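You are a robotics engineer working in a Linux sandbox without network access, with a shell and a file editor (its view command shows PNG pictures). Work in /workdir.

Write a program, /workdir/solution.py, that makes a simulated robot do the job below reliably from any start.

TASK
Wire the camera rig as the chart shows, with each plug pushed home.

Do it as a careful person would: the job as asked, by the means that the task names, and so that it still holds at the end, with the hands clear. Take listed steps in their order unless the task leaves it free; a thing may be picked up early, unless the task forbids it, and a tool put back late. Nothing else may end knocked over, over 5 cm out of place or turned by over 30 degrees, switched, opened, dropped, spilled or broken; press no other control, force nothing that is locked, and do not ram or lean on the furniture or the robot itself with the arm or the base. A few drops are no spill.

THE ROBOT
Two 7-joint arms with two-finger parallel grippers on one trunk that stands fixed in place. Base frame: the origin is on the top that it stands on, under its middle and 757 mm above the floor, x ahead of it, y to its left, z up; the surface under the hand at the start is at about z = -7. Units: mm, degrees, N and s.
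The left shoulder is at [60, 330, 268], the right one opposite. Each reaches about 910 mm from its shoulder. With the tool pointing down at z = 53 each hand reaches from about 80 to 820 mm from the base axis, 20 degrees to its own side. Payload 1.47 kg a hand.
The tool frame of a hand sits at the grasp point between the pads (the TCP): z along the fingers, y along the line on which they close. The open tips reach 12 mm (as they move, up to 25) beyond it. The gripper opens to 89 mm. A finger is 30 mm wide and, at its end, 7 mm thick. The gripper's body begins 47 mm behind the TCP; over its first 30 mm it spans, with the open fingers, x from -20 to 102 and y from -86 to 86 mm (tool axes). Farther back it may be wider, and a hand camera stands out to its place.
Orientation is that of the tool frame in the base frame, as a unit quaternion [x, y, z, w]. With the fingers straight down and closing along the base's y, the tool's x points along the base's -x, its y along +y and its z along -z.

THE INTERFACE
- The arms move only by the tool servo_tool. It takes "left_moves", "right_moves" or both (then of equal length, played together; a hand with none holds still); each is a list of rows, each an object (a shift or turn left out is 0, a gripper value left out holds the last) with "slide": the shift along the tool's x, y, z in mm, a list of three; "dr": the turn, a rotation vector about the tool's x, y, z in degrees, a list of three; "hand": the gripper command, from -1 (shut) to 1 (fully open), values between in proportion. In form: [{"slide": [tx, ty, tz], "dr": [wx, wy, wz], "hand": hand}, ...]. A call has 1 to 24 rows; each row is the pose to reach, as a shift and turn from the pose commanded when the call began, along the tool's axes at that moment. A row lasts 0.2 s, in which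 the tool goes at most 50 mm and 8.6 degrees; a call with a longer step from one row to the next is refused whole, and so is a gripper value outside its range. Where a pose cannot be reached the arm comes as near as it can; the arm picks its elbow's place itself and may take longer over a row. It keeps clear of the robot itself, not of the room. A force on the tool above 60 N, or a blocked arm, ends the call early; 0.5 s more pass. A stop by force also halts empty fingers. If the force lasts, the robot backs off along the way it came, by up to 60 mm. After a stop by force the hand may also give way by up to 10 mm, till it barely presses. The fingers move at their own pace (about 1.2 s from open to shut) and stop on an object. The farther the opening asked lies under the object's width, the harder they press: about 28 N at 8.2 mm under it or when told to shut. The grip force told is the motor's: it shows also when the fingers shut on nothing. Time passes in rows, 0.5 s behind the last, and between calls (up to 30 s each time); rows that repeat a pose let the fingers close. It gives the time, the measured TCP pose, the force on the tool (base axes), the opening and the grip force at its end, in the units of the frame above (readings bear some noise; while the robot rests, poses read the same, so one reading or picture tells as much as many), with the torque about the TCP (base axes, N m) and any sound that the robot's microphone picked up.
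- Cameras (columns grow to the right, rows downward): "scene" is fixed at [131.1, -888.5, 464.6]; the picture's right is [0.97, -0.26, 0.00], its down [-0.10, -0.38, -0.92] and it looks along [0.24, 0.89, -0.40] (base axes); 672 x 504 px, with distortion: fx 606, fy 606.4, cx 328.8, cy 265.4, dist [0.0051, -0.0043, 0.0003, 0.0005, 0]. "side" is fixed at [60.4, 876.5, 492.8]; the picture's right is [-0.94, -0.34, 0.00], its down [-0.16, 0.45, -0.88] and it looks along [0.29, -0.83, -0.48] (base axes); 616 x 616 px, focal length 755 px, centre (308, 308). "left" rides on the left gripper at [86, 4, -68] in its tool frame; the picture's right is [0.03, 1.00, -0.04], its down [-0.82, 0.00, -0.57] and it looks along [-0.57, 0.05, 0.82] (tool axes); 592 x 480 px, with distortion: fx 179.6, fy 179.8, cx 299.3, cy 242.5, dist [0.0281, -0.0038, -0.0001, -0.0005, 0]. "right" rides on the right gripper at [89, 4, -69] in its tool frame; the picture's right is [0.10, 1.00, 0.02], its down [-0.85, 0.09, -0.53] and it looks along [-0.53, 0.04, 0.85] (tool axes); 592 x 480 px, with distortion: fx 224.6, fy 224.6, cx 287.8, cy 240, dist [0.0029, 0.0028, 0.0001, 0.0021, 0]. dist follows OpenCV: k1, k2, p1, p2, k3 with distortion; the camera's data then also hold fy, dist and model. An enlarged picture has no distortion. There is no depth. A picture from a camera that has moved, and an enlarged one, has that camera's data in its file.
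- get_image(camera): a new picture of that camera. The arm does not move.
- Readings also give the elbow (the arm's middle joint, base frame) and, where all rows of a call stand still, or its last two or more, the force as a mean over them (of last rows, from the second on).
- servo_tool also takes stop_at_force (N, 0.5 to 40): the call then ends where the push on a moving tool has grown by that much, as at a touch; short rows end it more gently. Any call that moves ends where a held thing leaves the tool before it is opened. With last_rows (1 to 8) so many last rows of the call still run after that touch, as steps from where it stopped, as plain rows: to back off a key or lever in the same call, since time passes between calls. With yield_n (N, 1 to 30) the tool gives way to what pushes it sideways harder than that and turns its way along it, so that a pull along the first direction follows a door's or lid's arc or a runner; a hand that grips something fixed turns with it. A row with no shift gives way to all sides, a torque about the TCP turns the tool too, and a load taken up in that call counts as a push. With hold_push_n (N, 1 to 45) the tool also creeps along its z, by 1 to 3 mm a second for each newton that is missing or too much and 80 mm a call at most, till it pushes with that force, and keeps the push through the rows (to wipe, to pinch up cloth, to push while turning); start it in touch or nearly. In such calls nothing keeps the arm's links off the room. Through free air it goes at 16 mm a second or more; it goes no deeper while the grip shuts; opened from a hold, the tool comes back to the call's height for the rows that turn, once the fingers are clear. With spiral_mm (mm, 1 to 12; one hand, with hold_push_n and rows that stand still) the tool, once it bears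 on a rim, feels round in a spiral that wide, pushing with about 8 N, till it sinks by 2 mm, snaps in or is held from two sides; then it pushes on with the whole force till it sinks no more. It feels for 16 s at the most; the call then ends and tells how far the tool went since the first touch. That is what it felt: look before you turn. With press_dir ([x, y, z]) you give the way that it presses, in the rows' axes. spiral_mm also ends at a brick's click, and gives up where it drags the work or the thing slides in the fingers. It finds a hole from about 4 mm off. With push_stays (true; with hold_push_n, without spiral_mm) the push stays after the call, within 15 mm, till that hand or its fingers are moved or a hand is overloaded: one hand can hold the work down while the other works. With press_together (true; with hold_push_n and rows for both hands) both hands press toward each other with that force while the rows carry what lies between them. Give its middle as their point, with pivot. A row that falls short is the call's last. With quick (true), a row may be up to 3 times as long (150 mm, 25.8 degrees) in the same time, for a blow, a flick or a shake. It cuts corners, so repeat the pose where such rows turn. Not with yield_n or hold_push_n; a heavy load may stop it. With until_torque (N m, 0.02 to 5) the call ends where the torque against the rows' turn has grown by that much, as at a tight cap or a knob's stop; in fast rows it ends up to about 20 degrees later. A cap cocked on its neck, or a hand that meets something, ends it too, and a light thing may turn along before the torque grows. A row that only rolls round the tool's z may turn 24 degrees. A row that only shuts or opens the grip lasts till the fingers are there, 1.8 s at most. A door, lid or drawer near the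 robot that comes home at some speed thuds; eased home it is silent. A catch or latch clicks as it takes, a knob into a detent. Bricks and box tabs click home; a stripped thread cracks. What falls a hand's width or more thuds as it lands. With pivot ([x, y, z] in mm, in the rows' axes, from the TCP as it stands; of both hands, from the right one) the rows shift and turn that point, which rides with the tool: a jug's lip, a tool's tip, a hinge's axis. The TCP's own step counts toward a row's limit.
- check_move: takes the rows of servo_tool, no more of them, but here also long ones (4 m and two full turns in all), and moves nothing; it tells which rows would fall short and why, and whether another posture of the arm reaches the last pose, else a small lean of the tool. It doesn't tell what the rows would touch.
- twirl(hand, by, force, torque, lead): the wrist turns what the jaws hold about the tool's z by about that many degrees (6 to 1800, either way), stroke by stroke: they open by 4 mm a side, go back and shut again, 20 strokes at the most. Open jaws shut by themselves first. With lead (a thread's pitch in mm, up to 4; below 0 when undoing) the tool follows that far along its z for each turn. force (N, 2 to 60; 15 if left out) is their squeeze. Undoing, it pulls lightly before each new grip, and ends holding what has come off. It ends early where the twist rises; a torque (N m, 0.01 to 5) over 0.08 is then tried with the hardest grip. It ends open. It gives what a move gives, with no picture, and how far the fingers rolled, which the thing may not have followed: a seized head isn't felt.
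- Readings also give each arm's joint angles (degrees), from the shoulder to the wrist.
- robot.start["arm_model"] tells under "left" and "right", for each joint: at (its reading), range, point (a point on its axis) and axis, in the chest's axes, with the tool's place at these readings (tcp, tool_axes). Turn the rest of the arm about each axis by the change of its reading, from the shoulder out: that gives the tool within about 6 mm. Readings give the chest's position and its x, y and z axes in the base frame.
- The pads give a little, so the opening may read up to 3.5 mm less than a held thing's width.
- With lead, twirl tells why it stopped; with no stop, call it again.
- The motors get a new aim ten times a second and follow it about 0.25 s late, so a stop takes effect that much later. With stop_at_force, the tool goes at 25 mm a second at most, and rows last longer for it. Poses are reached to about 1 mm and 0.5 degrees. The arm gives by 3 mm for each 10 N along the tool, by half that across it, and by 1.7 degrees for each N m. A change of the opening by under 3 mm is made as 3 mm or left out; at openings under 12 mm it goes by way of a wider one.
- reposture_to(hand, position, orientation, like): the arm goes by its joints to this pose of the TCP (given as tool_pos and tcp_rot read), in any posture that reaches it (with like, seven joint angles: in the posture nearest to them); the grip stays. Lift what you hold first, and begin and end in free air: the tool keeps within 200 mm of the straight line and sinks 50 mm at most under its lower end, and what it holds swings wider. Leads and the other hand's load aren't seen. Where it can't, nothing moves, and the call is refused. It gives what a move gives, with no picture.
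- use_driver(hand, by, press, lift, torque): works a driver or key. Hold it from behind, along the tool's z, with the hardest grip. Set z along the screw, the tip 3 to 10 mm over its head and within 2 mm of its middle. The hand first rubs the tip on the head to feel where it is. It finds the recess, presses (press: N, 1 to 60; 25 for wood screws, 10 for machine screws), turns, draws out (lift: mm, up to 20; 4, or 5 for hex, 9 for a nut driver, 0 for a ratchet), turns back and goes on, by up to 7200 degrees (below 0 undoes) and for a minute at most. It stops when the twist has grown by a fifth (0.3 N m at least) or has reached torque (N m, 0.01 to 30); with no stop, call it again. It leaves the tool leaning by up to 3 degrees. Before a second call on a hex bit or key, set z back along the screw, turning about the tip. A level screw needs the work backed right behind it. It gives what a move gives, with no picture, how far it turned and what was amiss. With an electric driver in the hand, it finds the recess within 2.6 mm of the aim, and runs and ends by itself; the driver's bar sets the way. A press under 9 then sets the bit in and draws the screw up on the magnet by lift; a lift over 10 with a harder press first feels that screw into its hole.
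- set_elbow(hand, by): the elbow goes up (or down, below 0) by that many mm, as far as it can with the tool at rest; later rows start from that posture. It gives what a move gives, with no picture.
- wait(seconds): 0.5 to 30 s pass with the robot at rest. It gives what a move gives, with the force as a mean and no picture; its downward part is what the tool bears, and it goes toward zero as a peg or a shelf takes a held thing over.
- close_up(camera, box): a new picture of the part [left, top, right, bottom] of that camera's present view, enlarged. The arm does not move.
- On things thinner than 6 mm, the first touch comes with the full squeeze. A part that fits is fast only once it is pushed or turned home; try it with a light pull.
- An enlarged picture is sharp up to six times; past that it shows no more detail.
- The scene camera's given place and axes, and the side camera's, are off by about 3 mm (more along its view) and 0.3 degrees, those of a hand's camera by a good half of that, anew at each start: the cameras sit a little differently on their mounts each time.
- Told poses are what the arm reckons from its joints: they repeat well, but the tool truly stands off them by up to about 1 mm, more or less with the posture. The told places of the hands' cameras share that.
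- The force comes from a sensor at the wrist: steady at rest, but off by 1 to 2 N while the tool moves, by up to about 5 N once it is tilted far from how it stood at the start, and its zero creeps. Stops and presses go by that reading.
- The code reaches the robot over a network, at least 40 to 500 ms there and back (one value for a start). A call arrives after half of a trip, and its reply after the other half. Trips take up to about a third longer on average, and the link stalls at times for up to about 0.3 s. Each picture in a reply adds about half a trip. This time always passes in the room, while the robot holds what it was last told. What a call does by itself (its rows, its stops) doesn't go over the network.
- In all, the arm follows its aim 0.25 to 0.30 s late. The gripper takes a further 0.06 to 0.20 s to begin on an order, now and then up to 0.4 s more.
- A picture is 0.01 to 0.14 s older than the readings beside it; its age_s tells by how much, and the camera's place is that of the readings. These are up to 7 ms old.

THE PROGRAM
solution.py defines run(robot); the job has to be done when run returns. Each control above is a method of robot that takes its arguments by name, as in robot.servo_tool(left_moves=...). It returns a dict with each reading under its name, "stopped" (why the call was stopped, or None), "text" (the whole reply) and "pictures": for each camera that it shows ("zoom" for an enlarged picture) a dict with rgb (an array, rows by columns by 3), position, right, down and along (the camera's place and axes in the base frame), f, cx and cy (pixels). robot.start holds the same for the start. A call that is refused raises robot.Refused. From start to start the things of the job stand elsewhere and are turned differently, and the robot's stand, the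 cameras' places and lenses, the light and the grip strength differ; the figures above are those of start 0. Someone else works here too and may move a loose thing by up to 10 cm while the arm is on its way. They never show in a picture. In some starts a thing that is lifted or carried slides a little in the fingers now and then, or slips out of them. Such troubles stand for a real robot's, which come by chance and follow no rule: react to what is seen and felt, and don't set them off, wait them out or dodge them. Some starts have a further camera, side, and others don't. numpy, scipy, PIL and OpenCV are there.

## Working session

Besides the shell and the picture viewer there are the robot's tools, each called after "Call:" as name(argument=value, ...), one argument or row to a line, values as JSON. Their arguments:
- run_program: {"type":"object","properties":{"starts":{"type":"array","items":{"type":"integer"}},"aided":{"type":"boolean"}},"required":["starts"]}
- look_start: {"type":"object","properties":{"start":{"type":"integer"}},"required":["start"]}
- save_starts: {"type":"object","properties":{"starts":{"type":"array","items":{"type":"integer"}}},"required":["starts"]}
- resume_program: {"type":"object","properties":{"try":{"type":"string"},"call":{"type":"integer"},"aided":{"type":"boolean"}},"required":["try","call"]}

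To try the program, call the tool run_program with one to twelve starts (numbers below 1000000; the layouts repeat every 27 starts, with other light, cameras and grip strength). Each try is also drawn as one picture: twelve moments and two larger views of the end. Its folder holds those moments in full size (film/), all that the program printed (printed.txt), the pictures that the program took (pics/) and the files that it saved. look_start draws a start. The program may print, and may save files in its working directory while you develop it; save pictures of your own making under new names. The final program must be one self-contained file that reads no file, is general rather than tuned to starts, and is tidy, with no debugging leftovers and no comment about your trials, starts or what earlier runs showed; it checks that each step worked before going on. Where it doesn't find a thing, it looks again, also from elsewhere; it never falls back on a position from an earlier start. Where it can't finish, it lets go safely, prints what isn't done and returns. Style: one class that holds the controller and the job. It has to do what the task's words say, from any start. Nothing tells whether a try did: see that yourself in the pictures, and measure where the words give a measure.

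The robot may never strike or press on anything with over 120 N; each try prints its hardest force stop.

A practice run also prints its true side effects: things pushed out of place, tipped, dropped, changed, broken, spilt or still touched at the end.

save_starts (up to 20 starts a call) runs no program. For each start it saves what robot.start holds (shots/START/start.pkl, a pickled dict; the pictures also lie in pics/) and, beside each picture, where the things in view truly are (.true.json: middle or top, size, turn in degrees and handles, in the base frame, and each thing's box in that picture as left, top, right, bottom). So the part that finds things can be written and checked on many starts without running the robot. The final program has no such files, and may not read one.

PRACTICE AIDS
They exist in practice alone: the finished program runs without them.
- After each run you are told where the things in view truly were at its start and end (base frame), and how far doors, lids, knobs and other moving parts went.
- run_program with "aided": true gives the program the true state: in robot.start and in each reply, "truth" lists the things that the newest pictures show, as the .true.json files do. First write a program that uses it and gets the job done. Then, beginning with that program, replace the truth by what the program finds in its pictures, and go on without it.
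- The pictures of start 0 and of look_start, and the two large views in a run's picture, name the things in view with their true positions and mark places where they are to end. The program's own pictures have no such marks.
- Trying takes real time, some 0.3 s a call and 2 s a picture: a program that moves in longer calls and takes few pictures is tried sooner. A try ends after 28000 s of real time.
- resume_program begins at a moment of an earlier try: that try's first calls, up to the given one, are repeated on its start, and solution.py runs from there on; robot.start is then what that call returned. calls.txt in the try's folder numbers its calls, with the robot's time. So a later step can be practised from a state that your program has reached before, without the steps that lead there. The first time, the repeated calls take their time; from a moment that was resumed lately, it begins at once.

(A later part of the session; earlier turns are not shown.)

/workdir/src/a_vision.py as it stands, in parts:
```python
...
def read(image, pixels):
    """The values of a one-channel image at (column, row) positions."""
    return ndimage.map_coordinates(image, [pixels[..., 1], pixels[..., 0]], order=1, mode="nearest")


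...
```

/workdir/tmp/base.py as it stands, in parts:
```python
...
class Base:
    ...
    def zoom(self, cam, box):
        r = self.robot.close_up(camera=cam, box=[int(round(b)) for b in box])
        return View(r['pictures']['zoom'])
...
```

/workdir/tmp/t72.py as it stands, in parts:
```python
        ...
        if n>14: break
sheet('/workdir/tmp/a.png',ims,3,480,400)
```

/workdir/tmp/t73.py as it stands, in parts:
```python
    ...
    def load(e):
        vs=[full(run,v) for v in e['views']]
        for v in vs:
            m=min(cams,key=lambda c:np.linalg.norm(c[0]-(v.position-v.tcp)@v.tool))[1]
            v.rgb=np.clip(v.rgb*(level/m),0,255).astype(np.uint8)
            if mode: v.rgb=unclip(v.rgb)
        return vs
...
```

```bash
cd /workdir && sed -n 421,821p src/c_job.py
```

```text
    def cord_grip(self, cord):
        return make_pose([*cord[:2], self.origin[2] + TIP_REACH], cord[2])

    def clears_rig(self, pose, opening):
        """Whether the hand can come straight down to a pose, past the rig and the seated plugs."""
        depth, across, height = self.in_rig(hand_outline(pose, opening)).T
        hit = (depth > -5) & (height < 88) | (depth > 15) & (np.abs(across) > 250) & (height < 118)
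        for socket in self.sockets:
            if socket.filled:
                reach = np.where(depth > -BODY_LENGTH - 4, PLUGS[socket.colour].width / 2 + 2, 5)
                hit |= (depth > -45) & (np.abs(across - self.in_rig(socket.place)[1]) < reach) & (height < 42)
        return not hit.any()

    def ways_to_take(self, plug, socket):
        """Ways to take a plug, best first: by its body, by a corner, or by its cord to get it into the clear."""
        strangers, under = clutter(plug.plan, plug, plug.cord), buried(plug)
        hemmed_in = len(under) or covered(strangers, plug.plan, flat(plug.pose), -30, 20, (-20, 20)) > 30
        misses = self.missed(plug.colour, plug.pose)
        trouble = 13 * is_overlaid(plug) + misses * (12 if hemmed_in else 6)
        grips = [(trouble, self.body_grip(plug.pose), "body", 0),
                 (trouble + 4, self.corner_grip(plug.pose), "corner", 0)]
        for k in range(4, min(len(plug.cord), 36), 2):
            point, behind = plug.cord[k], BODY_LENGTH / 2 + BOOT_LENGTH + k * CORD_STEP
            cost = 4.5 + 0.8 * self.goes + behind / 60 + covered(strangers, plug.plan, point, -18, 18, (-17, 17)) / 20
            cost += 5 * ramp(self.slack(plug.colour, point, behind), 70, 10)
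            cost += 4 * self.missed(plug.colour, point, by_cord=True)
            cost += (2.0 if behind < max(under) + 20 else -2.5 * (misses > 0)) if len(under) else 0
            grips.append((cost, self.cord_grip(point), "cord", behind))
        ways = []
        for cost, grip, part, behind in grips if plug.score else grips[2:]:
            passed = under[under < behind]
            back_out = passed.max() + BODY_LENGTH + PLUGS[plug.colour].pin if len(passed) else 0
            for hand, pose in holds(grip) if self.clears_rig(grip, PLUGS[plug.colour].width + 4) else []:
                onward = strain(hand, self.seat_pose(socket, pose))
                direct = part == "body" and onward <= 1
                effort = strain(hand, pose) + abs(pose[3]) / 900 + stretch(hand, pose) / 1000
                effort += (hand in self.dazzled) * (12 if plug.colour == "white" else 1.5)
                ways.append(Record(hand=hand, grip=pose, part=part, direct=direct, roll=0.0, back_out=back_out,
                                   behind=behind, drag=behind > 70 or not plug.score,
                                   cost=cost + effort + (onward if direct else 2.5)))
        enough = min((way.cost for way in ways if not way.drag), default=np.inf)
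        for way in (way for way in ways if way.drag):
            way.cost += max(0, self.free_place(way, plug, socket).cost - 80) / 100 if way.cost < enough else 3
        return sorted(ways, key=lambda way: way.cost)

    def places_for(self, way, plug, socket):
        """Places (x, y, heading) to which a plug might be carried or dragged, and what each one costs."""
        leads = clutter(plug.plan, plug, plug.cord)
        if way.drag:
            lengths, bends = lattice(np.arange(30, 220, 15), span(60, 10)).T
            bearings = np.radians(heading(way.grip - plug.pose) + bends)
            along = np.c_[np.cos(bearings), np.sin(bearings)]
            places = flat(plug.pose) + np.c_[along * lengths[:, None], bends]
            paths = np.linspace(way.grip[:2], places[:, :2] + along * distance(way.grip, plug.pose), 120)
            crossed = read(leads, cells(plug.plan, paths)).sum(0) * np.linalg.norm(paths[1] - paths[0], axis=1)
            extra = lengths - max(way.back_out, 60 if plug.score else 130)
            costs = np.maximum(-3 * extra, 0.4 * extra) + 1.5 * np.abs(bends) + 8 * crossed
            costs += 500 * ~self.is_mat(np.c_[paths[-1], 0 * bends])
        else:
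            spots = self.from_rig(lattice(np.arange(-255, -70, 20), np.arange(-460, 461, 20), [0]))
            places = np.concatenate([np.c_[spots[:, :2], np.full(len(spots), self.yaw + off)] for off in (0, -30, 30)])
            costs = 0.4 * np.abs(np.linalg.norm(places[:, :2] - plug.pose[:2], axis=1) - 80)
            costs += np.abs(places[:, 2] - self.yaw) + 0.5 * np.linalg.norm(places[:, :2] - socket.place[:2], axis=1)
        costs += covered(leads, plug.plan, places, -40, 30, (-30, 30), 2.0)
        return places, costs + 3 * np.maximum(0, self.in_rig(places)[:, 0] + 75) + 500 * ~self.is_mat(places)

    def free_place(self, way, plug, socket):
        """A pose in which the hand leaves the plug in the clear, for a grip that reaches the socket, and its cost."""
        places, costs = self.places_for(way, plug, socket)
        offset = (way.grip - plug.pose)[:3] @ turn(plug.pose[3])
        pitches = (0, LEAN) if way.drag else (LEAN if way.part == "corner" else 0,)
        best = Record(cost=NO_PLACE, pose=way.grip)
        for k, pitch in product(np.argsort(costs)[:600], pitches):
            if costs[k] >= best.cost:
                break
            lying = make_pose([*places[k, :2], plug.pose[2]], places[k, 2])
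            pose = make_pose(shifted(lying, *offset)[:3], way.grip[3] + wrap(lying[3] - plug.pose[3]), pitch, way.roll)
            if self.slack(plug.colour, pose, way.behind) < 0 or strain(way.hand, pose) > 0.8:
                continue
            onward = any(strain(hand, grip) < 0.5 and strain(hand, self.seat_pose(socket, grip)) <= 1
                         for hand, grip in holds(self.body_grip(lying)))
            cost = costs[k] + abs(pitch) + (0 if onward else 150 if way.drag else 600)
            cost += max(0, ARM_ROOM + 60 - stretch(OTHER[way.hand], pose))
            if cost < best.cost and self.clears_rig(self.on_mat(pose, WIDE_OPENING), WIDE_OPENING):
                best = Record(cost=cost, pose=self.on_mat(pose, WIDE_OPENING))
        return best

    # Handling a plug.

    def fetch(self, plug, socket):
        """Grips a plug or its cord in the best way that works, and gives that way; None if it missed."""
        kind, misses = PLUGS[plug.colour], self.missed(plug.colour, plug.pose)
        for way in self.ways_to_take(plug, socket):
            if not self.bring(way.hand, at_height(way.grip, self.origin[2] + HOVER_HEIGHT)):
                continue
            if way.part == "cord":
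                plan = self.close_plan(self.view_of(way.hand, shifted(way.grip, up=-TIP_REACH)), way.grip)
                found = find_cord(plan, plug.colour, flat(way.grip))
                if found is None:
                    self.note_miss(plug, way.part, way.grip)
                    return None
                exact, grip, width, wary = plug, self.cord_grip(found), CORD + 4, True
                cord = [flat(shifted(grip, ahead)) for ahead in span(20, 5)]
            else:
                exact = self.close_look(way.hand, plug)
                if exact is None:
                    break
                plan, cord, wary = exact.plan, exact.cord, is_overlaid(exact)
                if wary and not misses:
                    self.note_miss(plug, way.part, exact.pose)
                    return None
                grip = self.body_grip(exact.pose) if way.part == "body" else self.corner_grip(exact.pose)
                roll = np.radians(exact.pose[5] - grip[5])
                width = (kind.width * abs(np.cos(roll)) + BODY_HEIGHT * abs(np.sin(roll))) * self.scale
            way.grip = wound(grip, way.grip[3])
            options = [option for option in landings(plan, exact, cord, way.grip, width, wary or misses % 2)
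                       if self.clears_rig(*option)]
            options = options[misses // 2:] or options
            if not options or not self.can_reach(way.hand, shifted(options[0][0], up=60), options[0][0], way.grip):
                continue
            if not self.grip(way, options, kind):
                self.note_miss(plug, way.part, way.grip)
                return None
            if way.part != "cord":
                tcp, tool = self.tool(way.hand)
                way.middle = (exact.pose[:3] - tcp) @ tool @ FINGERS_DOWN * [1, 0, 1]
                start = FINGER_WIDTH / 2 - way.slide
                end = max(GRIP_BACK + BODY_LENGTH / 2 + kind.pin, start)
                crossed = covered(clutter(plan, exact, cord), plan, flat(way.grip), start, end, (-16, 16)) > 40
                way.back_out = kind.pin + 18 if crossed and way.part == "body" else 0
                if not self.has(way.hand, kind.width):
                    way.direct, way.roll = False, -50 * np.sign(exact.pose[5])
            return way
        self.phantoms.append(plug)
        self.note_miss(plug, "body", plug.pose)
        return None

    def land(self, hand, landing, opening):
        """Lowers the open fingers to a pose or till they touch something, and tells how much higher they stay."""
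        self.set_fingers(hand, opening)
        high, aside = self.pose(hand)[2] - landing[2], -22 * np.tan(np.radians(landing[5]))
        self.move(hand, *(shifted(landing, 0, aside, up) for up in (high, min(high, 60), 22)))
        self.ease_elbow(hand)
        self.move(hand, landing, pace=2.5, stop_at_force=TOUCH_FORCE)
        return max(0.0, self.pose(hand)[2] - landing[2])

    def grip(self, way, options, kind):
        """Puts the open fingers down where they can, slides them along the lead to the grip and shuts them."""
        hand = way.hand
        second = [option for option in options if distance(option[0], options[0][0]) > 18]
        for landing, opening in options[:1] + second[:1]:
            raised = self.land(hand, landing, opening)
            if raised > (3.0 if way.part == "cord" else 5.0):
                self.move(hand, shifted(landing, up=45))
                continue
            way.slide = (way.grip - landing)[:3] @ turn(landing[3])[:, 0]
            if abs(way.slide) > 1:
                self.move(hand, shifted(landing, way.slide, up=raised), pace=5.0, stop_at_force=SNAG_FORCE)
            self.set_fingers(hand, 0)
            on_cord = self.is_holding(hand) and self.opening(hand) < CORD + 1.8
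            if on_cord if way.part == "cord" else self.has(hand, kind.width, BODY_HEIGHT):
                return True
            break
        self.let_go(hand, max(opening, self.opening(hand) + 6))
        return False

    def let_go(self, hand, opening):
        self.set_fingers(hand, opening)
        self.lift_clear(hand)

    def toward_rig(self, pose, way):
        return pose + np.r_[way * turn(self.yaw)[:, 0], 0, 0, 0]

    def off_rig(self, pose, room):
        """The pose drawn back from the rig so far that there is that much room ahead of it."""
        return self.toward_rig(pose, min(0, -self.in_rig(pose[:3])[0] - room))

    def draw_out(self, way, plug):
        """Slides a plug that was just gripped out from under cords and away from the rig."""
        start = self.pose(way.hand)
        lying = shifted(plug.pose, -way.back_out)
        goal = shifted(start + self.off_rig(lying, 70) - plug.pose, up=4)
        while strain(way.hand, goal) > 1 and distance(start, goal) > 2:
            goal = start + 0.7 * (goal - start)
        if distance(start, goal) > 2:
            self.move(way.hand, goal, pace=10.0, stop_at_force=DRAG_FORCE)

    def pull_along(self, hand, *goals, pace):
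        """Takes what the hand holds through the goals; goes on after a tug, and gives up if the lead is caught."""
        rest = self.force(hand)
        for _ in range(3):
            if self.move(hand, at_height(self.pose(hand), goals[0][2]), *goals, pace=pace, stop_at_force=SNAG_FORCE):
                return self.is_holding(hand)
            if not self.is_holding(hand) or np.linalg.norm(self.force(hand) - rest) > SNAG_FORCE:
                break
        return False

    def carry(self, hand, goal):
        """Takes what the hand holds over the other leads to a pose."""
        return self.pull_along(hand, at_height(goal, max(self.origin[2] + CARRY_HEIGHT, goal[2])), goal, pace=20.0)

    def lay_down(self, hand, *places):
        """Puts what the hand holds on the mat, at the first of the places that the lead reaches, and lets go."""
        if self.is_holding(hand):
            any(self.carry(hand, shifted(place, up=12)) or not self.is_holding(hand) for place in places)
        if self.is_holding(hand):
            pose = self.off_rig(self.pose(hand), 75)
            self.ease_elbow(hand)
            self.move(hand, pose, shifted(self.on_mat(pose, WIDE_OPENING), up=1.5), pace=4.0, stop_at_force=SNAG_FORCE)
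        self.let_go(hand, WIDE_OPENING)

    def push(self, hand, socket, line, rest):
        """Pushes along a pose's line till the plug snaps; rest is the free hand's force.

        The hand gives way sideways, and tilts with a plug that is cocked in its socket.
        """
        axes, pitch = turn(self.yaw), line[4]
        for _ in range(30):
            force, pose = self.force(hand) - rest, self.pose(hand)
            room = ((socket.place - hand_outline(pose, 0)[:35]) @ axes)[:, 0].min()
            astray = np.linalg.norm(((pose - line)[:3] @ axes)[1:]) > 7
            if self.snapped or -force[0] > PUSH_FORCE or room < 2.5 or astray or not self.is_holding(hand):
                break
            cocked = -self.torque(hand, socket.place)[1]
            rock = 1.5 * np.sign(cocked) * ramp(abs(cocked), 0.1, 0.3) * ramp(-force[0], 7, 13)
            rock = np.clip(line[4] + rock, max(pitch - 5, -6), pitch + 8) - line[4]
            ahead = (3.0 if -force[0] < 30 else 2.0) * ramp(np.linalg.norm(force[1:]) + force[0] / 6, 7, 3)
            step = np.clip(force * [0, 0.15, 0.3], -2, 2) + [max(0, ahead - abs(rock)), 0, 0]
            self.move(hand, rocked(make_pose(pose[:3] + axes @ step, *line[3:]), socket.place, rock))
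            line = rocked(line, socket.place, rock)
        for _ in range(3):
            force = self.force(hand) - rest
            if np.linalg.norm(force) > 6:
                step = force * [0.22, 0.12, 0.25] + [0, 0, 0.08 * force[0]]
                self.move(hand, make_pose(self.pose(hand)[:3] + axes @ step, *line[3:]))
        return self.snapped

    def feel_in(self, hand, socket, held):
        """Sets the held plug's tip on the socket, feels it in and pushes; backs out if it doesn't snap home."""
        yaw, pitch = wrap(self.yaw, self.pose(hand)[3]), 0.0 if -7 < held.pitch < 3 else max(-held.pitch, -6)
        mouth = make_pose(socket.place + SAG * UP - turn(yaw, pitch) @ held.tip, yaw, pitch)
        if not self.pull_along(hand, shifted(mouth, -6), pace=10.0):
            return False
        self.ease_elbow(hand)
        rest = self.force(hand)
        if not self.move(hand, shifted(mouth, -4), shifted(mouth, 5), pace=1.0, stop_at_force=TOUCH_FORCE):
            inward = turn(self.yaw)[:, 0] @ self.tool(hand)[1]
            self.servo(hand, [{}] * 3, hold_push_n=DRAG_FORCE, spiral_mm=4, press_dir=inward.tolist())
        if not self.push(hand, socket, mouth, rest):
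            self.move(hand, shifted(self.pose(hand), -PLUGS[socket.colour].pin - 5), pace=5.0)
        return self.snapped

    def insert(self, way, socket):
        """Brings the held plug before the socket, measures it there and tries to get it home."""
        hand, kind, seat = way.hand, PLUGS[socket.colour], self.seat_pose(socket, way.grip)
        stages = [shifted(seat, -kind.pin - back) for back in (55, 45, 35, 25, 15)]
        stage = next((pose for pose in stages if stretch(hand, pose) > REACH[0]), stages[-1])
        if not self.carry(hand, stage):
            return False
        for aside, up in ((10, -10), (-10, 8), (0, 0)):
            held = self.look_in_hand(way, kind)
            if held is not None and self.feel_in(hand, socket, held):
                return True
            self.move(hand, stage, shifted(stage, 0, aside, up), pace=5.0, stop_at_force=SNAG_FORCE)
        return False

    def plug_in(self, plug, socket):
        """One go at bringing a loose plug home, or else to a place from which that can be done."""
        self.snapped = False
        way = self.fetch(plug, socket)
        if way is None:
            return
        if way.drag:
            self.move(way.hand, shifted(self.free_place(way, plug, socket).pose, up=9), pace=10.0,
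                      stop_at_force=DRAG_FORCE)
            self.let_go(way.hand, 20)
        else:
            self.draw_out(way, plug)
            start = self.pose(way.hand)
            if way.direct and self.insert(way, socket):
                socket.filled = True
                self.misses = [miss for miss in self.misses if miss.colour != plug.colour]
                self.let_go(way.hand, PLUGS[plug.colour].width + 10)
                return
            self.lay_down(way.hand, self.free_place(way, plug, socket).pose, start)
        if way.direct or distance(self.pose(way.hand), way.grip) < 20:
            self.note_miss(plug, way.part, self.pose(way.hand))

    def press_home(self, socket, gap):
        """Feels whether a plug sticks in its socket and pushes it; True if it was found loose or gone."""
        (hand, seat), width = self.hand_for(socket), PLUGS[socket.colour].width
        grip, self.snapped = shifted(seat, -max(gap, 0)), False
        if not self.bring(hand, at_height(grip, self.origin[2] + HOVER_HEIGHT)):
            return False
        self.set_fingers(hand, width + 10)
        self.move(hand, shifted(grip, up=30))
        self.ease_elbow(hand)
        rest = self.force(hand)
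        self.move(hand, grip, pace=3.0, stop_at_force=DRAG_FORCE)
        if self.pose(hand)[2] < grip[2] + 4:
            self.set_fingers(hand, 0)
            socket.filled &= self.opening(hand) > width - 4
            socket.filled |= self.has(hand, width) and self.push(hand, socket, grip, rest)
        self.let_go(hand, width + 10)
        return self.snapped or not socket.filled

    def check_plugs(self):
        """Looks at each plug that went home, and feels for those that may have come loose."""
        gaps = [(self.gap(socket), socket) for socket in sorted(self.sockets, key=lambda socket: socket.place[1])
                if socket.filled]
        for gap, socket in sorted(gaps, key=lambda pair: -np.inf if pair[0] is None else -pair[0]):
            if gap is None or gap > 4 or self.pops > 0:
                self.pops -= self.press_home(socket, gap or 0.0)
        self.pops = 0

    # The job.

    def next_move(self, plugs, sockets):
        """The plug to take next and its socket, so that the lead is spread out and not crossed."""
        if len(plugs) < 2:
            return plugs[0], min(sockets, key=lambda socket: distance(socket.place, plugs[0].pose))
        right, left = plugs[::-1] if is_left_end(*plugs) else plugs

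        def cost(plug, socket, other, side):
            apart = side * (self.in_rig(socket.place) - self.in_rig(other.pose[:3]))[1]
            effort = min((way.cost for way in self.ways_to_take(plug, socket)), default=30)
            doubt = (50 if is_overlaid(plug) else 150) * ramp(plug.score, 1.05, 0.8)
            drag = 0.2 * max(0, distance(socket.place, other.pose) - 250)
            return 12 * effort + doubt + drag - min(apart, 2 * apart, 130)

        moves = sorted([(right, sockets[0], left, -1), (left, sockets[1], right, 1)], key=lambda move: cost(*move))
        return moves[self.goes in (3, 4)][:2]

    def wire(self, colour):
        """Brings both plugs of a lead home, in a few goes each."""
        self.phantoms, self.goes = [], 0
        while self.goes < 7 and self.open_sockets(colour):
            plugs = self.search(colour)
            if not plugs:
                return
            plug, socket = self.next_move(plugs, self.open_sockets(colour))
            gap = self.gap(socket) if self.goes % 2 and distance(plug.pose, socket.place) < 45 else None
            if gap is None:
                self.plug_in(self.stand_in(plug) if self.goes % 2 and self.is_stuck(plug) else plug, socket)
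            else:
                self.press_home(socket, gap)
            self.goes = 0 if socket.filled and not self.pops else self.goes + 1
            if self.pops:
                self.check_plugs()

    def choose_order(self):
        plans = [self.overview(hand) for hand in HANDS[::-1]]
        loops, plugs = {}, {}
        for device, port in zip(self.sockets[::2], self.sockets[1::2]):
            loops[device.colour] = hanging_loop((device.place, port.place), turn(self.yaw)[:, 0])
            plugs[device.colour] = max((self.loose_plugs(plan, device.colour) for plan in plans), key=len)
        return lead_order(loops, plugs)

    def survey(self):
        """Finds the rig, reads the chart and measures the sockets."""
        if self.find_rig():
            for hand in HANDS:
                self.calibrate(hand)
            for hand in HANDS if self.read_chart() else ():
                self.measure_side(hand)

    def clear_hands(self):
        """Puts down whatever the hands hold and takes them aside."""
        for hand in HANDS:
            if self.is_holding(hand) and not self.snapped:
                self.lay_down(hand)
            elif self.pose(hand)[2] < self.origin[2] + CARRY_HEIGHT:
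                self.let_go(hand, self.opening(hand) + 10)
            self.park(hand)

    def guarded(self, step, *arguments):
        """Does a step of the job; if the robot refuses it or a picture makes no sense, it clears the hands."""
        try:
            return step(*arguments)
        except (self.robot.Refused, ArithmeticError, LookupError, ValueError, cv2.error) as error:
            print(f"A step was broken off: {error}")
            return None if step == self.clear_hands else self.guarded(self.clear_hands)

    def run(self):
        self.guarded(self.survey)
        order = (self.guarded(self.choose_order) or self.colours) if self.sockets else ()
        for _ in range(6):
            for colour in order:
                self.guarded(self.wire, colour)
            self.guarded(self.check_plugs)
            if all(socket.filled for socket in self.sockets):
                break
        self.guarded(self.clear_hands)
        done = [socket.name for socket in self.sockets if socket.filled]
        missing = [name for name in DEVICE_NAMES + PORT_NAMES if name not in done]
        print(f"Not done: no plug is home in {', '.join(missing)}." if missing else "All twelve plugs are home.")


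def run(robot):
    RigWirer(robot).run()
```

```bash
cd /workdir && cat src/z_debug.py; cat tmp/lg.sh; cat tmp/ed.py; head -20 runs/052_start828980/calls.txt; ls runs/052_start828980/pics | head
```

```text
# ===== development layer =====
import pickle as _pk, time as _time, traceback as _tb
np.set_printoptions(precision=1, suppress=True, linewidth=250)
_D = dict(call=0, ev=[], t=0.0, truth=None, job=None, log=None)

def _log(*a):
    if _D['log'] is None: _D['log'] = open('log.txt', 'w')
    print(f"[{_D['call']} {_D['t']:.0f}]", *a, file=_D['log'], flush=True)

def _fmt(x):
    if isinstance(x, Record):
        return '{' + ' '.join(f'{k}={_fmt(v)}' for k, v in vars(x).items() if k not in ('plan', 'seen_from', 'cord', 'axes', 'rgb', 'shares', 'points', 'view')) + '}'
    if isinstance(x, (list, tuple)): return '[' + ', '.join(_fmt(v) for v in x) + ']'
    if isinstance(x, (float, np.floating)): return f'{x:.2f}'
    return ' '.join(str(x).split())

class _Spy:
    def __init__(s, robot): s._r = robot; s.start = robot.start; s.Refused = robot.Refused
    def __getattr__(s, name):
        def call(**kw):
            _D['call'] += 1
            try: r = getattr(s._r, name)(**kw)
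            except Exception as e:
                _log('REFUSED', name, e); raise
            if r.get('time') is not None: _D['t'] = r['time']
            for p in r.get('pictures', {}).values(): p['call'] = _D['call']
            if r.get('pictures'): _D['truth'] = r.get('truth')
            if name == 'check_move' and 'short' in r['text']: _log('   check', r['text'][:300].replace('\n', ' '))
            if name in ('servo_tool', 'reposture_to', 'wait', 'set_elbow'):
                h = kw.get('hand') or ('left' if 'left_moves' in kw else 'right')
                extra = [l[:110] for l in r['text'].split('\n') if not l.startswith(('left_', 'right_', 'chest', 'time', 'stops so far')) and 'joints allow' not in l]
                _log('   .', h[0], len(kw.get(h + '_moves', [])), {k: v for k, v in kw.items() if k in ('stop_at_force', 'hold_push_n', 'spiral_mm', 'by')} or '',
                     r[h + '_tool_pos'], 'F', r[h + '_ft_force'], 'w', r[h + '_gripper_width'], r[h + '_gripper_force'], 'J', [round(a) for a in r[h + '_joint angles']], *extra)
            return r
        return call

def _lite(v): return Record(**{k: x for k, x in vars(v).items() if k != 'rgb'})
_make_view, _make_plan, _fit_plug, _landings = make_view, make_plan, fit_plug, landings
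def make_view(p, *a):
    v = _make_view(p, *a); v.call = p.get('call', 0); return v
def _rig():
    j = _D['job']; return Record(origin=j.origin, yaw=j.yaw, scale=j.scale, sockets=[Record(**vars(s)) for s in j.sockets])
def make_plan(views, *a):
    _D['ev'].append(dict(tag='plan', call=_D['call'], views=[_lite(v) for v in views], args=a[:-1], rig=_rig(), truth=_D['truth'], where=_D['where'][-1])); return _make_plan(views, *a)
def _true(pose, kind, scale, guess):
    T = [t for t in _D['truth'] or [] if 'plug' in t['name']]; off = scale * (kind.pin - 10.3) / 2
    c = pose[:3] + turn(*pose[3:])[:, 0] * off
    T = [t for t in T if np.linalg.norm(t['centre'] - c) < 11]
    if T:
        t = min(T, key=lambda t: np.linalg.norm(t['centre'] - c)); dy = wrap(t.get('yaw', 0) + 90 - guess[3])
        return np.r_[(t['centre'] - guess[:3]) @ turn(*guess[3:]) - [off, 0, 0], dy, t.get('tilt', 90) - 90 - guess[4]]
def _record(views, kind, scale, guess, f, held=False):
    tr = _true(f.pose, kind, scale, guess)
    _log('  fit', _D['where'][-1], np.r_[(f.pose - guess)[:3] @ turn(*guess[3:]), wrap((f.pose - guess)[3:])], f'{f.seen:.2f}', 'true', tr)
    _D['ev'].append(dict(tag='fit', call=_D['call'], views=[_lite(v) for v in views], kind=kind, scale=scale, guess=guess, fit=Record(pose=f.pose.copy(), seen=f.seen), true=tr, where=_D['where'][-1], colour=_D.get('colour')))
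def fit_plug(views, kind, scale, guess, trials, doubt, held=False):
    f = _fit_plug(views, kind, scale, guess, trials, doubt, held)
    if _D['where'][-1] != 'close_look': _record(views, kind, scale, guess, f)
    return f
_fit_loose_plug = fit_loose_plug
def fit_loose_plug(views, kind, scale, guess):
    f = _fit_loose_plug(views, kind, scale, guess); _record(views, kind, scale, guess, f); return f
def landings(plan, plug, cord, grip, width, slide):
    w = _landings(plan, plug, cord, grip, width, slide)
    _log('  landing', round(float(covered(clutter(plan, plug, cord), plan, flat(grip), -17, 17, (-w[0][1] / 2 - 8, w[0][1] / 2 + 8)))), (w[0][0] - grip)[:3] @ turn(grip[3]), round(w[0][1] - width, 1))
    _D['ev'].append(dict(tag='landing', call=_D['call'], way=(0, *w[0]), grip=grip)); return w
_D['where'] = ['']
def _wrap(name, show_args, show_result):
    fn = getattr(RigWirer, name, None)
    if fn is None: return
    def method(self, *a, **k):
        if name == 'wire': _D['colour'] = a[0]
        if show_args: _log('>', name, _fmt(a))
        _D['where'].append(name); r = fn(self, *a, **k); _D['where'].pop()
        if show_result: _log('<', name, _fmt(r))
        if name == 'plug_in': _pk.dump(_D['ev'], open('ev.pkl', 'wb'))
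        return r
    setattr(RigWirer, name, method)
for _n in ('overview',): _wrap(_n, 0, 0)
for _n in ('wire', 'plug_in', 'lay_down', 'press_home'): _wrap(_n, 1, 0)
for _n in ('search', 'close_look', 'look_in_hand', 'gap', 'fetch', 'grip', 'carry', 'insert', 'choose_order', 'free_place', 'read_chart', 'push', 'hidden_plugs', 'check_plugs'): _wrap(_n, 0, 1)

_guarded = RigWirer.guarded
def _g(self, step, *a):
    if step == self.clear_hands: return _guarded(self, step, *a)
    def traced(*a):
        try: return step(*a)
        except Exception: _log('EXC', _tb.format_exc()); raise
    return _guarded(self, traced, *a)
RigWirer.guarded = _g

def run(robot):
    t = _time.time(); c = _time.process_time(); job = _D['job'] = RigWirer(_Spy(robot))
    try: job.run()
    except Exception: print(_tb.format_exc()[-700:]); _log(_tb.format_exc())
    _log('END', _fmt(_rig()), job.mounts, 'real', round(_time.time() - t), 'cpu', round(_time.process_time() - c))
    _pk.dump(_D['ev'], open('ev.pkl', 'wb'))
#!/bin/bash
# lg.sh run from to
d=$(printf "/workdir/runs/%03d_start%s" ${1%.*} ${1#*.})
awk -F'[][ ]' -v a=$2 -v b=$3 '$2>=a && $2<=b' $d/log.txt | sed -E "s/(left|right) joints allow a turn[^]]*\]//; s/stops so far[^N]*N//; s/$([ -z "$4" ] && echo 'J \[[^]]*\]' || echo ZZZ)//; s/'stop_at_force': //; s/ +/ /g; s/\((left|right) hand\): //; s/the force on the tool changed by as much as was asked.*/FORCE/; s/the (left|right) tool went since the first touch/went/; s/, / /g" | cut -c1-210
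A,B,C,Z='/workdir/src/a_vision.py','/workdir/src/b_plan.py','/workdir/src/c_job.py','/workdir/src/z_debug.py'
def sub(path, old, new, count=1):
    s=open(path).read()
    assert s.count(old)>=1, old
    open(path,'w').write(s.replace(old,new,count))
def between(path, a, b, new):
    s=open(path).read(); i=s.index(a); j=s.index(b,i) if b else len(s)
    open(path,'w').write(s[:i]+new+s[j:])
1 1.6 s servo_tool
2 6.6 s servo_tool
3 11.6 s servo_tool
4 13.8 s servo_tool
5 13.8 s get_image
6 13.9 s get_image
7 16.9 s servo_tool
8 16.9 s close_up
9 18.7 s servo_tool
10 18.8 s close_up
11 22.6 s servo_tool
12 25.4 s servo_tool
13 25.5 s close_up
14 28.1 s servo_tool
15 28.1 s close_up
16 29.4 s servo_tool
17 29.4 s close_up
18 32.6 s servo_tool
19 32.6 s close_up
20 33.9 s servo_tool
000_left.json
000_left.png
000_right.json
000_right.png
000_scene.json
000_scene.png
000_side.json
000_side.png
007_left.json
007_left.png
```

```bash
cd /workdir && python - <<'E'
import glob,json
d='runs/052_start828980'
calls={int(l.split()[0]):l.split()[1] for l in open(d+'/calls.txt')}
fs=sorted(glob.glob(d+'/pics/*zoom.json'),key=lambda f:int(f.split('/')[-1].split('_')[0]))
print(len(fs)); print(open(fs[0]).read()[:600])
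out=[]
for f in fs:
    j=json.load(open(f)); n=int(f.split('/')[-1].split('_')[0])
    p=j.get('position') or j.get('pos')
    out.append(f"{n}:{p[0]:.0f},{p[1]:.0f},{p[2]:.0f}")
print(' '.join(out))
E
ls tmp/*.py tmp/*.sh
```

```text
334
{"position": [266.4, 322.3, 291.6], "right": [-0.1005, 0.9948, -0.0159], "down": [0.9867, 0.1017, 0.1262], "along": [0.1272, -0.003, -0.9919], "f": 372.5, "cx": 292.1, "cy": 78.9, "age_s": 0.109}
10:266,322,292 12:294,-153,294 16:306,85,314 19:331,41,129 21:323,150,130 23:309,324,121 26:300,434,119 30:318,130,118 32:323,24,118 34:333,-152,121 37:340,-262,121 39:311,-151,453 40:312,-151,454 44:298,146,452 45:298,146,452 49:313,-154,453 50:313,-154,453 53:311,-86,210 55:293,-8,210 65:312,66,113 82:312,-153,452 83:312,-152,452 85:317,-81,211 87:266,-142,210 96:326,-113,113 105:313,-152,453 106:313,-152,453 108:293,-12,211 110:282,-91,211 119:335,-208,112 132:313,-153,454 133:313,-153,454 136:362,-25,209 152:313,-154,452 153:313,-154,452 156:345,-35,211 159:303,34,211 166:327,19,112 182:299,143,451 183:299,143,451 185:279,239,210 188:279,158,210 196:276,474,110 210:300,142,450 211:299,142,450 213:306,242,209 215:241,195,210 224:295,195,111 226:294,203,100 228:296,184,119 236:298,144,451 237:298,144,451 239:311,240,210 241:295,161,210 249:295,193,111 268:299,144,451 269:299,144,451 272:312,-154,453 273:312,-154,453 276:206,36,453 277:206,36,453 281:204,-43,457 282:204,-44,456 285:303,372,451 286:303,372,451 291:350,277,210 293:295,218,210 295:300,145,452 296:300,144,452 300:312,-154,454 301:312,-154,454 304:206,36,454 305:206,36,454 308:205,-44,453 309:205,-44,453 312:304,375,452 313:304,375,452 319:254,150,210 321:223,75,209 328:320,107,110 342:298,144,452 343:298,144,452 345:348,278,210 347:319,204,210 356:310,284,110 369:299,144,452 370:299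,144,451 374:233,496,209 376:302,536,210 383:303,378,110 398:299,144,452 399:299,144,452 404:214,393,210 420:300,144,453 421:300,144,453 423:336,164,210 425:271,210,209 442:298,146,449 443:298,146,449 445:322,138,209 447:302,217,209 464:271,82,447 465:271,82,447 467:327,140,211 469:306,218,211 480:299,147,449 481:299,147,449 483:324,140,209 485:305,218,209 497:299,145,448 498:299,145,448 500:329,136,210 502:308,213,210 514:300,147,449 515:300,147,449 517:326,140,209 519:307,217,209 531:312,-154,452 532:312,-154,453 534:281,-206,210 536:271,-287,210 544:317,-22,112 557:311,-152,452 558:311,-152,452 560:316,-244,211 562:244,-278,211 570:338,-302,113 581:406,-297,211 586:400,-204,210 588:393,-108,211 590:386,-19,210 593:390,24,210 595:388,67,210 597:384,111,209 599:380,199,210 601:373,288,210 603:368,384,210 606:361,479,210 613:272,82,448 614:272,82,448 616:328,138,210 618:307,215,211 634:272,82,448 635:272,82,448 638:285,157,211 640:267,235,211 656:272,82,448 657:272,82,448 659:326,138,211 661:306,216,211 678:272,81,448 679:272,81,448 681:326,139,210 683:306,217,210 699:273,82,447 700:273,82,447 702:326,140,210 704:306,218,211 716:299,145,448 717:299,145,448 719:322,141,210 721:302,219,210 732:299,145,448 733:299,145,448 735:325,138,210 737:305,216,209 750:405,-299,211 755:400,-203,211 757:393,-110,210 759:386,-17,210 762:389,23,212 764:387,67,210 766:385,111,210 768:378,200,209 770:375,288,211 772:368,385,210 774:361,480,209 781:271,81,447 782:272,81,447 784:328,139,210 786:308,216,210 798:298,147,449 799:298,147,449 801:261,177,210 803:245,255,209 817:272,82,447 818:272,82,447 820:264,171,210 822:237,246,210 837:272,80,445 838:272,80,445 845:273,82,447 846:273,82,447 851:238,225,209 866:272,82,447 867:272,82,447 869:266,171,210 871:232,245,209 886:271,81,446 887:271,81,446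 894:272,82,447 895:272,82,446 902:223,324,210 919:272,82,448 920:272,82,448 925:181,272,210 927:186,191,210 937:406,-299,210 942:399,-203,211 944:393,-108,209 946:386,-17,210 949:391,23,209 951:387,67,210 953:385,112,209 955:380,200,210 957:374,287,210 959:368,385,210 961:361,480,211 963:297,143,448 964:297,143,448 971:187,362,210 988:272,82,447 989:272,82,447 996:273,81,448 997:273,81,448 1025:196,438,210 1043:272,81,448 1044:272,82,448 1050:168,279,209 1065:272,81,447 1066:272,81,447 1073:272,81,448 1074:272,81,448 1078:177,204,210 1094:272,82,448 1095:272,82,448 1099:195,200,211 1101:220,124,210 1116:272,78,441 1117:272,78,441 1124:272,82,447 1125:272,82,447 1133:203,343,210 1153:273,80,447 1154:273,80,447 1190:170,349,236 1192:144,274,236 1202:404,-298,208 1207:400,-204,210 1209:393,-109,210 1211:386,-17,210 1214:390,23,211 1216:387,68,210 1218:385,110,209 1220:379,200,210 1222:374,290,209 1224:368,384,211 1226:360,480,210 1233:272,83,447 1234:272,82,447 1254:288,532,210 1273:273,79,448 1274:273,79,448 1286:259,536,209 1303:271,80,448 1304:271,80,448 1316:257,544,209 1339:272,79,447 1340:272,79,447 1343:272,556,209 1361:272,80,447 1362:272,80,447 1368:151,595,210 1370:221,635,210 1384:300,145,453 1385:300,145,453 1387:330,256,210 1389:276,317,209 1405:298,144,452 1406:298,144,452 1408:330,255,209 1410:277,315,209 1421:406,-298,211 1426:400,-203,210 1428:393,-107,210 1430:387,-17,211 1433:387,25,211 1435:388,66,210 1437:384,111,210 1439:379,200,210 1441:374,289,209 1443:366,384,210 1445:361,480,210 1447:300,143,451 1448:300,143,451 1450:377,254,209 1452:298,271,209 1454:386,289,233 1456:307,305,234 1467:299,143,452 1468:299,143,452 1470:298,145,452 1471:298,145,452 1473:217,327,211 1483:300,144,452 1484:300,144,452 1486:300,245,209 1488:230,286,209 1501:299,145,453 1502:299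,145,453 1506:239,342,208 1518:299,144,451 1519:299,144,451 1521:328,146,210 1523:306,224,210 1542:299,144,452 1543:299,143,452 1545:331,145,210 1547:306,220,210 1557:300,144,452 1558:300,144,452 1560:335,142,210 1562:292,208,210 1573:406,-298,210 1578:399,-204,210 1580:393,-108,210 1582:386,-16,210 1585:390,23,213 1587:387,65,210 1589:384,112,209 1591:379,200,210 1593:374,289,210 1595:367,385,210 1597:360,478,211
tmp/av.py
tmp/base.py
tmp/brief.py
tmp/crop.py
tmp/depth.py
tmp/dev.py
tmp/e.py
tmp/e1.py
tmp/e2.py
tmp/e3.py
tmp/e40.py
tmp/e41.py
tmp/e42.py
tmp/e43.py
tmp/e50.py
tmp/e51.py
tmp/e52.py
tmp/e53.py
tmp/e54.py
tmp/ed.py
tmp/ends.py
tmp/ends2.py
tmp/final_050.py
tmp/h1.py
tmp/hook.py
tmp/io_.py
tmp/lg.sh
tmp/lint.py
tmp/mont.py
tmp/odd.sh
tmp/res.py
tmp/resume_409.py
tmp/sheet.py
tmp/show.py
tmp/sp2.py
tmp/sp3.py
tmp/sp4.py
tmp/spiral.py
tmp/t1.py
tmp/t10.py
tmp/t11.py
tmp/t12.py
tmp/t13.py
tmp/t14.py
tmp/t15.py
tmp/t16.py
tmp/t17.py
tmp/t18.py
tmp/t19.py
tmp/t2.py
tmp/t20.py
tmp/t21.py
tmp/t22.py
tmp/t23.py
tmp/t3.py
tmp/t30.py
tmp/t31.py
tmp/t32.py
tmp/t33.py
tmp/t34.py
tmp/t4.py
tmp/t40.py
tmp/t41.py
tmp/t42.py
tmp/t43.py
tmp/t44.py
tmp/t45.py
tmp/t46.py
tmp/t47.py
tmp/t48.py
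tmp/t49.py
tmp/t5.py
tmp/t50.py
tmp/t51.py
tmp/t52.py
tmp/t53.py
tmp/t54.py
tmp/t55.py
tmp/t6.py
tmp/t60.py
tmp/t61.py
tmp/t62.py
tmp/t63.py
tmp/t64.py
tmp/t65.py
tmp/t66.py
tmp/t67.py
tmp/t68.py
tmp/t69.py
tmp/t7.py
tmp/t70.py
tmp/t71.py
tmp/t72.py
tmp/t73.py
tmp/t8.py
tmp/t9.py
tmp/truth.py
tmp/x1.py
tmp/x_push.py
tmp/zs.py
```

```bash
cd /workdir && cat src/b_plan.py
```

```text
def fit_loose_plug(views, kind, scale, guess):
    """The pose of a plug that may lie raised, tilted or rolled, from one view behind and one beside it."""
    level = fit_plug(views[:1], kind, scale, guess, lattice(span(9, 1), span(3, 1), [0], span(6, 2), [0], [0]),
                     np.array([5, 3, 0.1, 5, 0.1, 0.1]))
    to_eye = (views[0].position - level.pose[:3]) @ turn(level.pose[3])
    fits = []
    for roll in (0,) if kind.round else (0, 30, -30, 60, -60, 90):
        trials = lattice(span(1.5, 1.5), span(2.4, 1.2), np.arange(0, 22, 3), [0], span(30, 6), [roll])
        trials[:, :2] += np.outer(trials[:, 2], to_eye[:2] / to_eye[2])
        fits.append(fit_plug(views, kind, scale, level.pose, trials, np.array([15, 8, 10, 5, 15, 60])))
        if fits[-1].seen > 0.75:
            break
    return max(fits, key=lambda fit: fit.seen - 0.03 * (abs(fit.pose[5]) > 20))


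def follow(plan, colour, start, length):
    """Poses (x, y, heading) along a cord, backward from a start and under other leads, as far as it shows."""
    bends, behind = span(24, 3.0), lattice(-CORD_STEP * np.arange(0.5, 4.1, 0.5), [0])
    path, lost, shown = [start], 0, 1
    while len(path) * CORD_STEP < length and lost < 4:
        trials = path[-1] + lattice([0], [0], bends)
        own, any_lead = (read(image, cells(plan, placed(trials, behind))) @ np.linspace(0.22, 0.03, len(behind))
                         for image in (plan.ridges[colour], plan.leads))
        best = (own + 0.35 * (any_lead - own) * (own.max() < 0.4) - 0.002 * np.abs(bends)).argmax()
        path.append(np.r_[placed(trials[best], behind)[1], trials[best, 2]])
        if own[best] > 0.2:
            lost, shown = 0, len(path)
        else:
            lost += 0.3 if any_lead[best] > 0.5 else 1
    return np.array(path[:shown])


def trace_cord(plug):
    """Poses (x, y, heading toward the plug) along the half of a cord that is next to a plug."""
    start = shifted(on_plan(plug.plan, plug.pose), -BODY_LENGTH / 2 - BOOT_LENGTH)
    return follow(plug.plan, plug.colour, flat(start), CORD_LENGTH / 2)


def cord_ends(plan, colour):
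    """The two ends of the longest run of a cord in a plan, as stand-ins for plugs that don't show."""
    ridge, longest, about = plan.ridges[colour], [], [0, 0, 180]
    seeds = plan.points[ridge > 0.7][:, :2]
    for seed in seeds[::len(seeds) // 30 + 1]:
        trials = np.r_[seed, 0] + lattice([0], [0], np.arange(0, 180, 6))
        start = trials[read(ridge, cells(plan, placed(trials, lattice(span(14, 2), [0])))).sum(1).argmax()]
        run = np.vstack([follow(plan, colour, start + about, CORD_LENGTH)[:0:-1] - about,
                         follow(plan, colour, start, CORD_LENGTH)])
        longest = max(longest, run, key=len)
    runs = (longest, longest[::-1] + about) if len(longest) > 15 else ()
    return [Record(colour=colour, pose=make_pose([*run[0, :2], plan.corner[2]], wrap(run[0, 2])), score=0.0,
                   plan=plan, cord=run[5:45]) for run in runs]


def buried(plug):
    """How far behind a plug's middle its lead runs under other ones."""
    plan, pose = plug.plan, on_plan(plug.plan, plug.pose)
    others = np.max([share for colour, share in plan.shares.items() if colour != plug.colour], axis=0)
    hidden = cv2.blur(others - plan.shares[plug.colour], [int(2.5 / plan.step)] * 2)
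    body = np.arange(2 - BODY_LENGTH / 2, BODY_LENGTH / 2 + BOOT_LENGTH, 2.0)
    half_widths = np.where(body < BODY_LENGTH / 2 - 1, PLUGS[plug.colour].width / 2 - 2.5, 0)
    points = [placed(flat(pose), lattice([-back], np.linspace(-half, half, 5)))
              for back, half in zip(body, half_widths)]
    points += list(placed(plug.cord[:28], lattice(span(2, 1), [0])))
    behind = np.r_[body, BODY_LENGTH / 2 + BOOT_LENGTH + CORD_STEP * np.arange(len(points) - len(body))]
    return behind[read(hidden, cells(plan, np.array(points))).max(1) > 0.3]


def is_overlaid(plug):
    """Whether another lead lies over a plug where the fingers would take it."""
    return np.count_nonzero(np.abs(buried(plug) - GRIP_BACK) < FINGER_WIDTH / 2 + 2) > 0


def find_cord(plan, colour, guess):
    """The stretch of a cord (x, y, heading) that lies nearest to a guess; None if there is none."""
    offsets = lattice(span(12, 0.5), span(20, 4))
    trials = np.c_[placed(guess, offsets[:, :1] * [0, 1]), guess[2] + offsets[:, 1]]
    support = read(plan.shares[colour], cells(plan, placed(trials, lattice(span(14, 2), span(2, 1))))).mean(1)
    best = (support - np.abs(offsets) @ [0.01, 0.002]).argmax()
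    return trials[best] if support[best] > 0.45 else None


def on_plan(plan, pose):
    """The pose at which a thing shows in a plan, if it stands higher than the plan's level."""
    ray = pose[:3] - plan.eye
    return make_pose(plan.eye + ray * (plan.corner[2] - plan.eye[2]) / ray[2], pose[3])


def is_left_end(plug, other):
    """Whether a plug is the left one once its lead is laid as a plain U that opens toward the rig."""
    mine, theirs = (cord[:26][-1] for cord in (plug.cord, other.cord))
    chord = heading(theirs - mine)
    return mine[2] - theirs[2] + wrap(chord - mine[2] - 180) + wrap(theirs[2] - chord) > 0


# ----------------------------------------------------------------------------------- planning

def near_hand(place):
    return "left" if place[1] > 0 else "right"


def stretch(hand, pose):
    return float(np.linalg.norm(pose[:2] - SHOULDER[hand]))


def strain(hand, pose):
    """0 for a pose that the arm takes with ease, growing to 1 at the limits of its reach and twist."""
    twist = SIDE[hand] * (pose[3] - heading(pose[:2] - SHOULDER[hand]))
    lean = pose[4] * np.cos(np.radians(twist))
    radius = stretch(hand, pose) - lean * (5.0 if lean > 0 else 2.5)
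    return max(0.0, 1 - min((twist - TWIST[0]) / 25, (TWIST[1] - twist) / 25,
                            (radius - REACH[0]) / 25, (REACH[1] - radius) / 120,
                            (stretch(OTHER[hand], pose) - ARM_ROOM) / 35, (np.hypot(*pose[:2]) - TRUNK_ROOM) / 25))


def wound(pose, like):
    """The pose with so many whole turns added that its yaw comes nearest to like."""
    return np.r_[pose[:3], wrap(pose[3], like), pose[4:]]


def holds(pose):
    """Each hand that can take a pose, with the pose as that hand's wrist would be wound."""
    ways = [(hand, wound(pose, SIDE[hand] * like)) for hand in HANDS for like in (0, 360)]
    return [(hand, way) for hand, way in ways if strain(hand, way) <= 1]


def waypoints(hand, start, goal, pace):
    """Poses from start to goal, a row apart, on a line that bends round the shoulder."""
    way = goal - start
    count = int(max(np.linalg.norm(way[:3]) / pace, np.linalg.norm(way[3:]) / 7.0)) + 1
    poses = start + np.outer(np.arange(1, count + 1) / count, way)
    least = min(stretch(hand, start), stretch(hand, goal), REACH[0] + 30)
    for pose in poses:
        pose[:2] = SHOULDER[hand] + (pose[:2] - SHOULDER[hand]) * np.clip(least / stretch(hand, pose), 1, 1.3)
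    return list(poses)


def hand_outline(pose, opening):
    """Points on the underside of the fingers, the gripper and its camera at a pose."""
    half, edge = opening / 2, FINGER_WIDTH / 2
    levels = [(-edge, edge, half + FINGER_THICKNESS, 0), (-edge, edge, half + 12, 15), (-edge, edge, half + 20, 30),
              (-edge, edge, 48, 45), (-edge, edge, 64, 60), (-22, 22, 52, 72), (-38, 38, 52, 105),
              (0, 62, 18, 98), (-112, 0, 22, 88)]
    points = np.concatenate([lattice(np.linspace(back, front, 5), np.linspace(-side, side, 7), [height - TIP_REACH])
                             for back, front, side, height in levels])
    return pose[:3] + points @ turn(*pose[3:]).T


def clutter(plan, plug, cord=()):
    """An image of the plan that is 1 on all leads, but for one plug and the given poses of its cord."""
    own, kind = plan.shares[plug.colour].copy(), PLUGS[plug.colour]
    pose, end = flat(on_plan(plan, plug.pose)), BODY_LENGTH / 2 + 3
    erase(own, plan, pose, -end, end, kind.width / 2 + 1.5)
    erase(own, plan, pose, -end - BOOT_LENGTH, 0, 5.0)
    for stretch_of_cord in cord:
        erase(own, plan, stretch_of_cord, -4, 4, CORD / 2 + 1.2)
    others = np.max([share for colour, share in plan.shares.items() if colour != plug.colour], axis=0)
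    erase(others, plan, pose, end - 5, end + kind.pin, kind.hole[0] / 2 + 1.0)
    return np.maximum(own, cv2.morphologyEx(others, cv2.MORPH_OPEN, np.ones([int(2.5 / plan.step)] * 2)))


def covered(image, plan, poses, back, front, sides, step=1.0):
    """The area that is set in an image of the plan, within a rectangle at each of the poses."""
    points = lattice(np.arange(back, front + 0.1, step), np.arange(min(sides), max(sides) + 0.1, step))
    return step * step * read(image, cells(plan, placed(poses, points))).sum(-1)


def landings(plan, plug, cord, grip, width, wary):
    """Ways to put the open fingers down at a grip, or to slide them to a plug, as (pose, opening), best first.

    They keep off other plugs and the plug's own cord; if wary, off other cords too.
    """
    strangers = clutter(plan, plug, cord)
    own, block = clutter(plan, plug) - strangers, np.ones([int(7 / plan.step)] * 2)
    bulk = cv2.blur(cv2.dilate(cv2.morphologyEx(strangers, cv2.MORPH_OPEN, block), block), block.shape)
    obstacles, ways, reach = bulk + strangers * (1.0 if wary else 0.15), [], FINGER_WIDTH / 2 + 2
    for ahead, *gaps in lattice(np.arange(-55, 46, 5) if width > 2 * CORD else [0], [2.0, 4.5], [2.0, 4.5]):
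        pose = flat(shifted(grip, ahead, TIP_REACH * np.sin(np.radians(grip[5]))))
        inner = width / 2 + np.array(gaps)
        cost = max(0.8 * ahead, -0.3 * ahead) + 12 * (ahead != 0) + 2 * (9 - sum(gaps))
        cost += covered(strangers, plan, pose, -reach, reach, inner * [1, -1]) * (1.0 if wary else 0.3)
        for sides in (inner[:, None] + [-1, FINGER_THICKNESS + 1]) * [[1], [-1]]:
            cost += covered(obstacles, plan, pose, -reach, reach, sides)
            cost += covered(own, plan, pose, -reach, max(0, -ahead), sides)
        ways.append((cost, shifted(grip, ahead, (gaps[0] - gaps[1]) / 2), inner.sum()))
    return [way[1:] for way in sorted(ways, key=lambda way: way[0])]


def hanging_loop(ends, ahead):
    """About where a lead comes to lie that is plugged in at both ends, as points seen from above."""
    sag = 290 - 0.5 * np.linalg.norm(ends[0] - ends[1])
    t = np.linspace(0, 1, 60)[:, None]
    loop = ends[0] + (ends[1] - ends[0]) * t * t * (3 - 2 * t) - ahead * (42 + 3 * sag * t * (1 - t))
    return np.vstack([ends[0], loop, ends[1]])[:, :2]


def pinned(plug, colour):
    """1 if a plug's cord runs under the lead of that colour, 0 if it doesn't."""
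    along = cells(plug.plan, placed(plug.cord, lattice(span(2, 1), [0])))
    hidden = read(plug.plan.shares[colour], along) * (1 - read(plug.plan.shares[plug.colour], along))
    return ramp(hidden.sum(), 1.5, 3.5)


def harm(loop, plugs, others):
    """How much it covers, sweeps and drags another lead if a lead is first brought from plugs to loop."""
    swept = cv2.convexHull(np.vstack([loop] + [plug.cord[:, :2] for plug in plugs]).astype(np.float32))
    cost = 0.0
    for other in others:
        depths = np.array([cv2.pointPolygonTest(swept, point[:2].tolist(), True) for point in other.cord])
        inside, clearance = ramp(depths, -25, 10), np.linalg.norm(loop - other.pose[:2], axis=1).min()
        cost += 0.5 * inside[0] + 0.3 * inside.mean() + ramp(clearance, 50, 15)
    if plugs and others:
        way = distance(np.vstack([plug.cord for plug in plugs]).mean(0), loop.mean(0))
        cost += max(pinned(plug, others[0].colour) for plug in plugs) * max(0.7, way / 40 - 3)
    return cost


def lead_order(loops, plugs):
    """The order of the leads in which the earlier ones upset the later ones least; slack ones first."""
    costs = {(first, later): harm(loops[first], plugs[first], plugs[later])
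             + np.linalg.norm(loops[first][0] - loops[first][-1]) / 300 for first, later in permutations(loops, 2)}
    return min(permutations(loops), key=lambda order: sum(costs[pair] for pair in combinations(order, 2)))
```

```bash
cd /workdir && cat > tmp/zz.py <<'E'
import sys,cv2,numpy as np
d=sys.argv[1]; cols=int(sys.argv[2]); W=int(sys.argv[3]); ns=[int(a) for a in sys.argv[4:]]
tiles=[]
for n in ns:
    im=cv2.imread(f'{d}/pics/{n:03d}_zoom.png')[::-1,::-1]
    im=np.clip(im*min(2.2,110/im.mean()),0,255).astype(np.uint8)
    s=min(W/im.shape[1],0.85*W/im.shape[0]); im=cv2.resize(im,None,fx=s,fy=s,interpolation=cv2.INTER_AREA)
    t=np.zeros((int(0.85*W)+2,W+2,3),np.uint8); t[:im.shape[0],:im.shape[1]]=im
    cv2.putText(t,str(n),(3,16),0,0.55,(0,255,255),2); tiles.append(t)
while len(tiles)%cols: tiles.append(0*tiles[0])
cv2.imwrite('/workdir/tmp/a.png',np.vstack([np.hstack(tiles[i:i+cols]) for i in range(0,len(tiles),cols)]))
E
python tmp/zz.py runs/052_start828980 4 380 45 370 399 421 423 445 467 483 500 517 616 638
```

```text
(no output)
```

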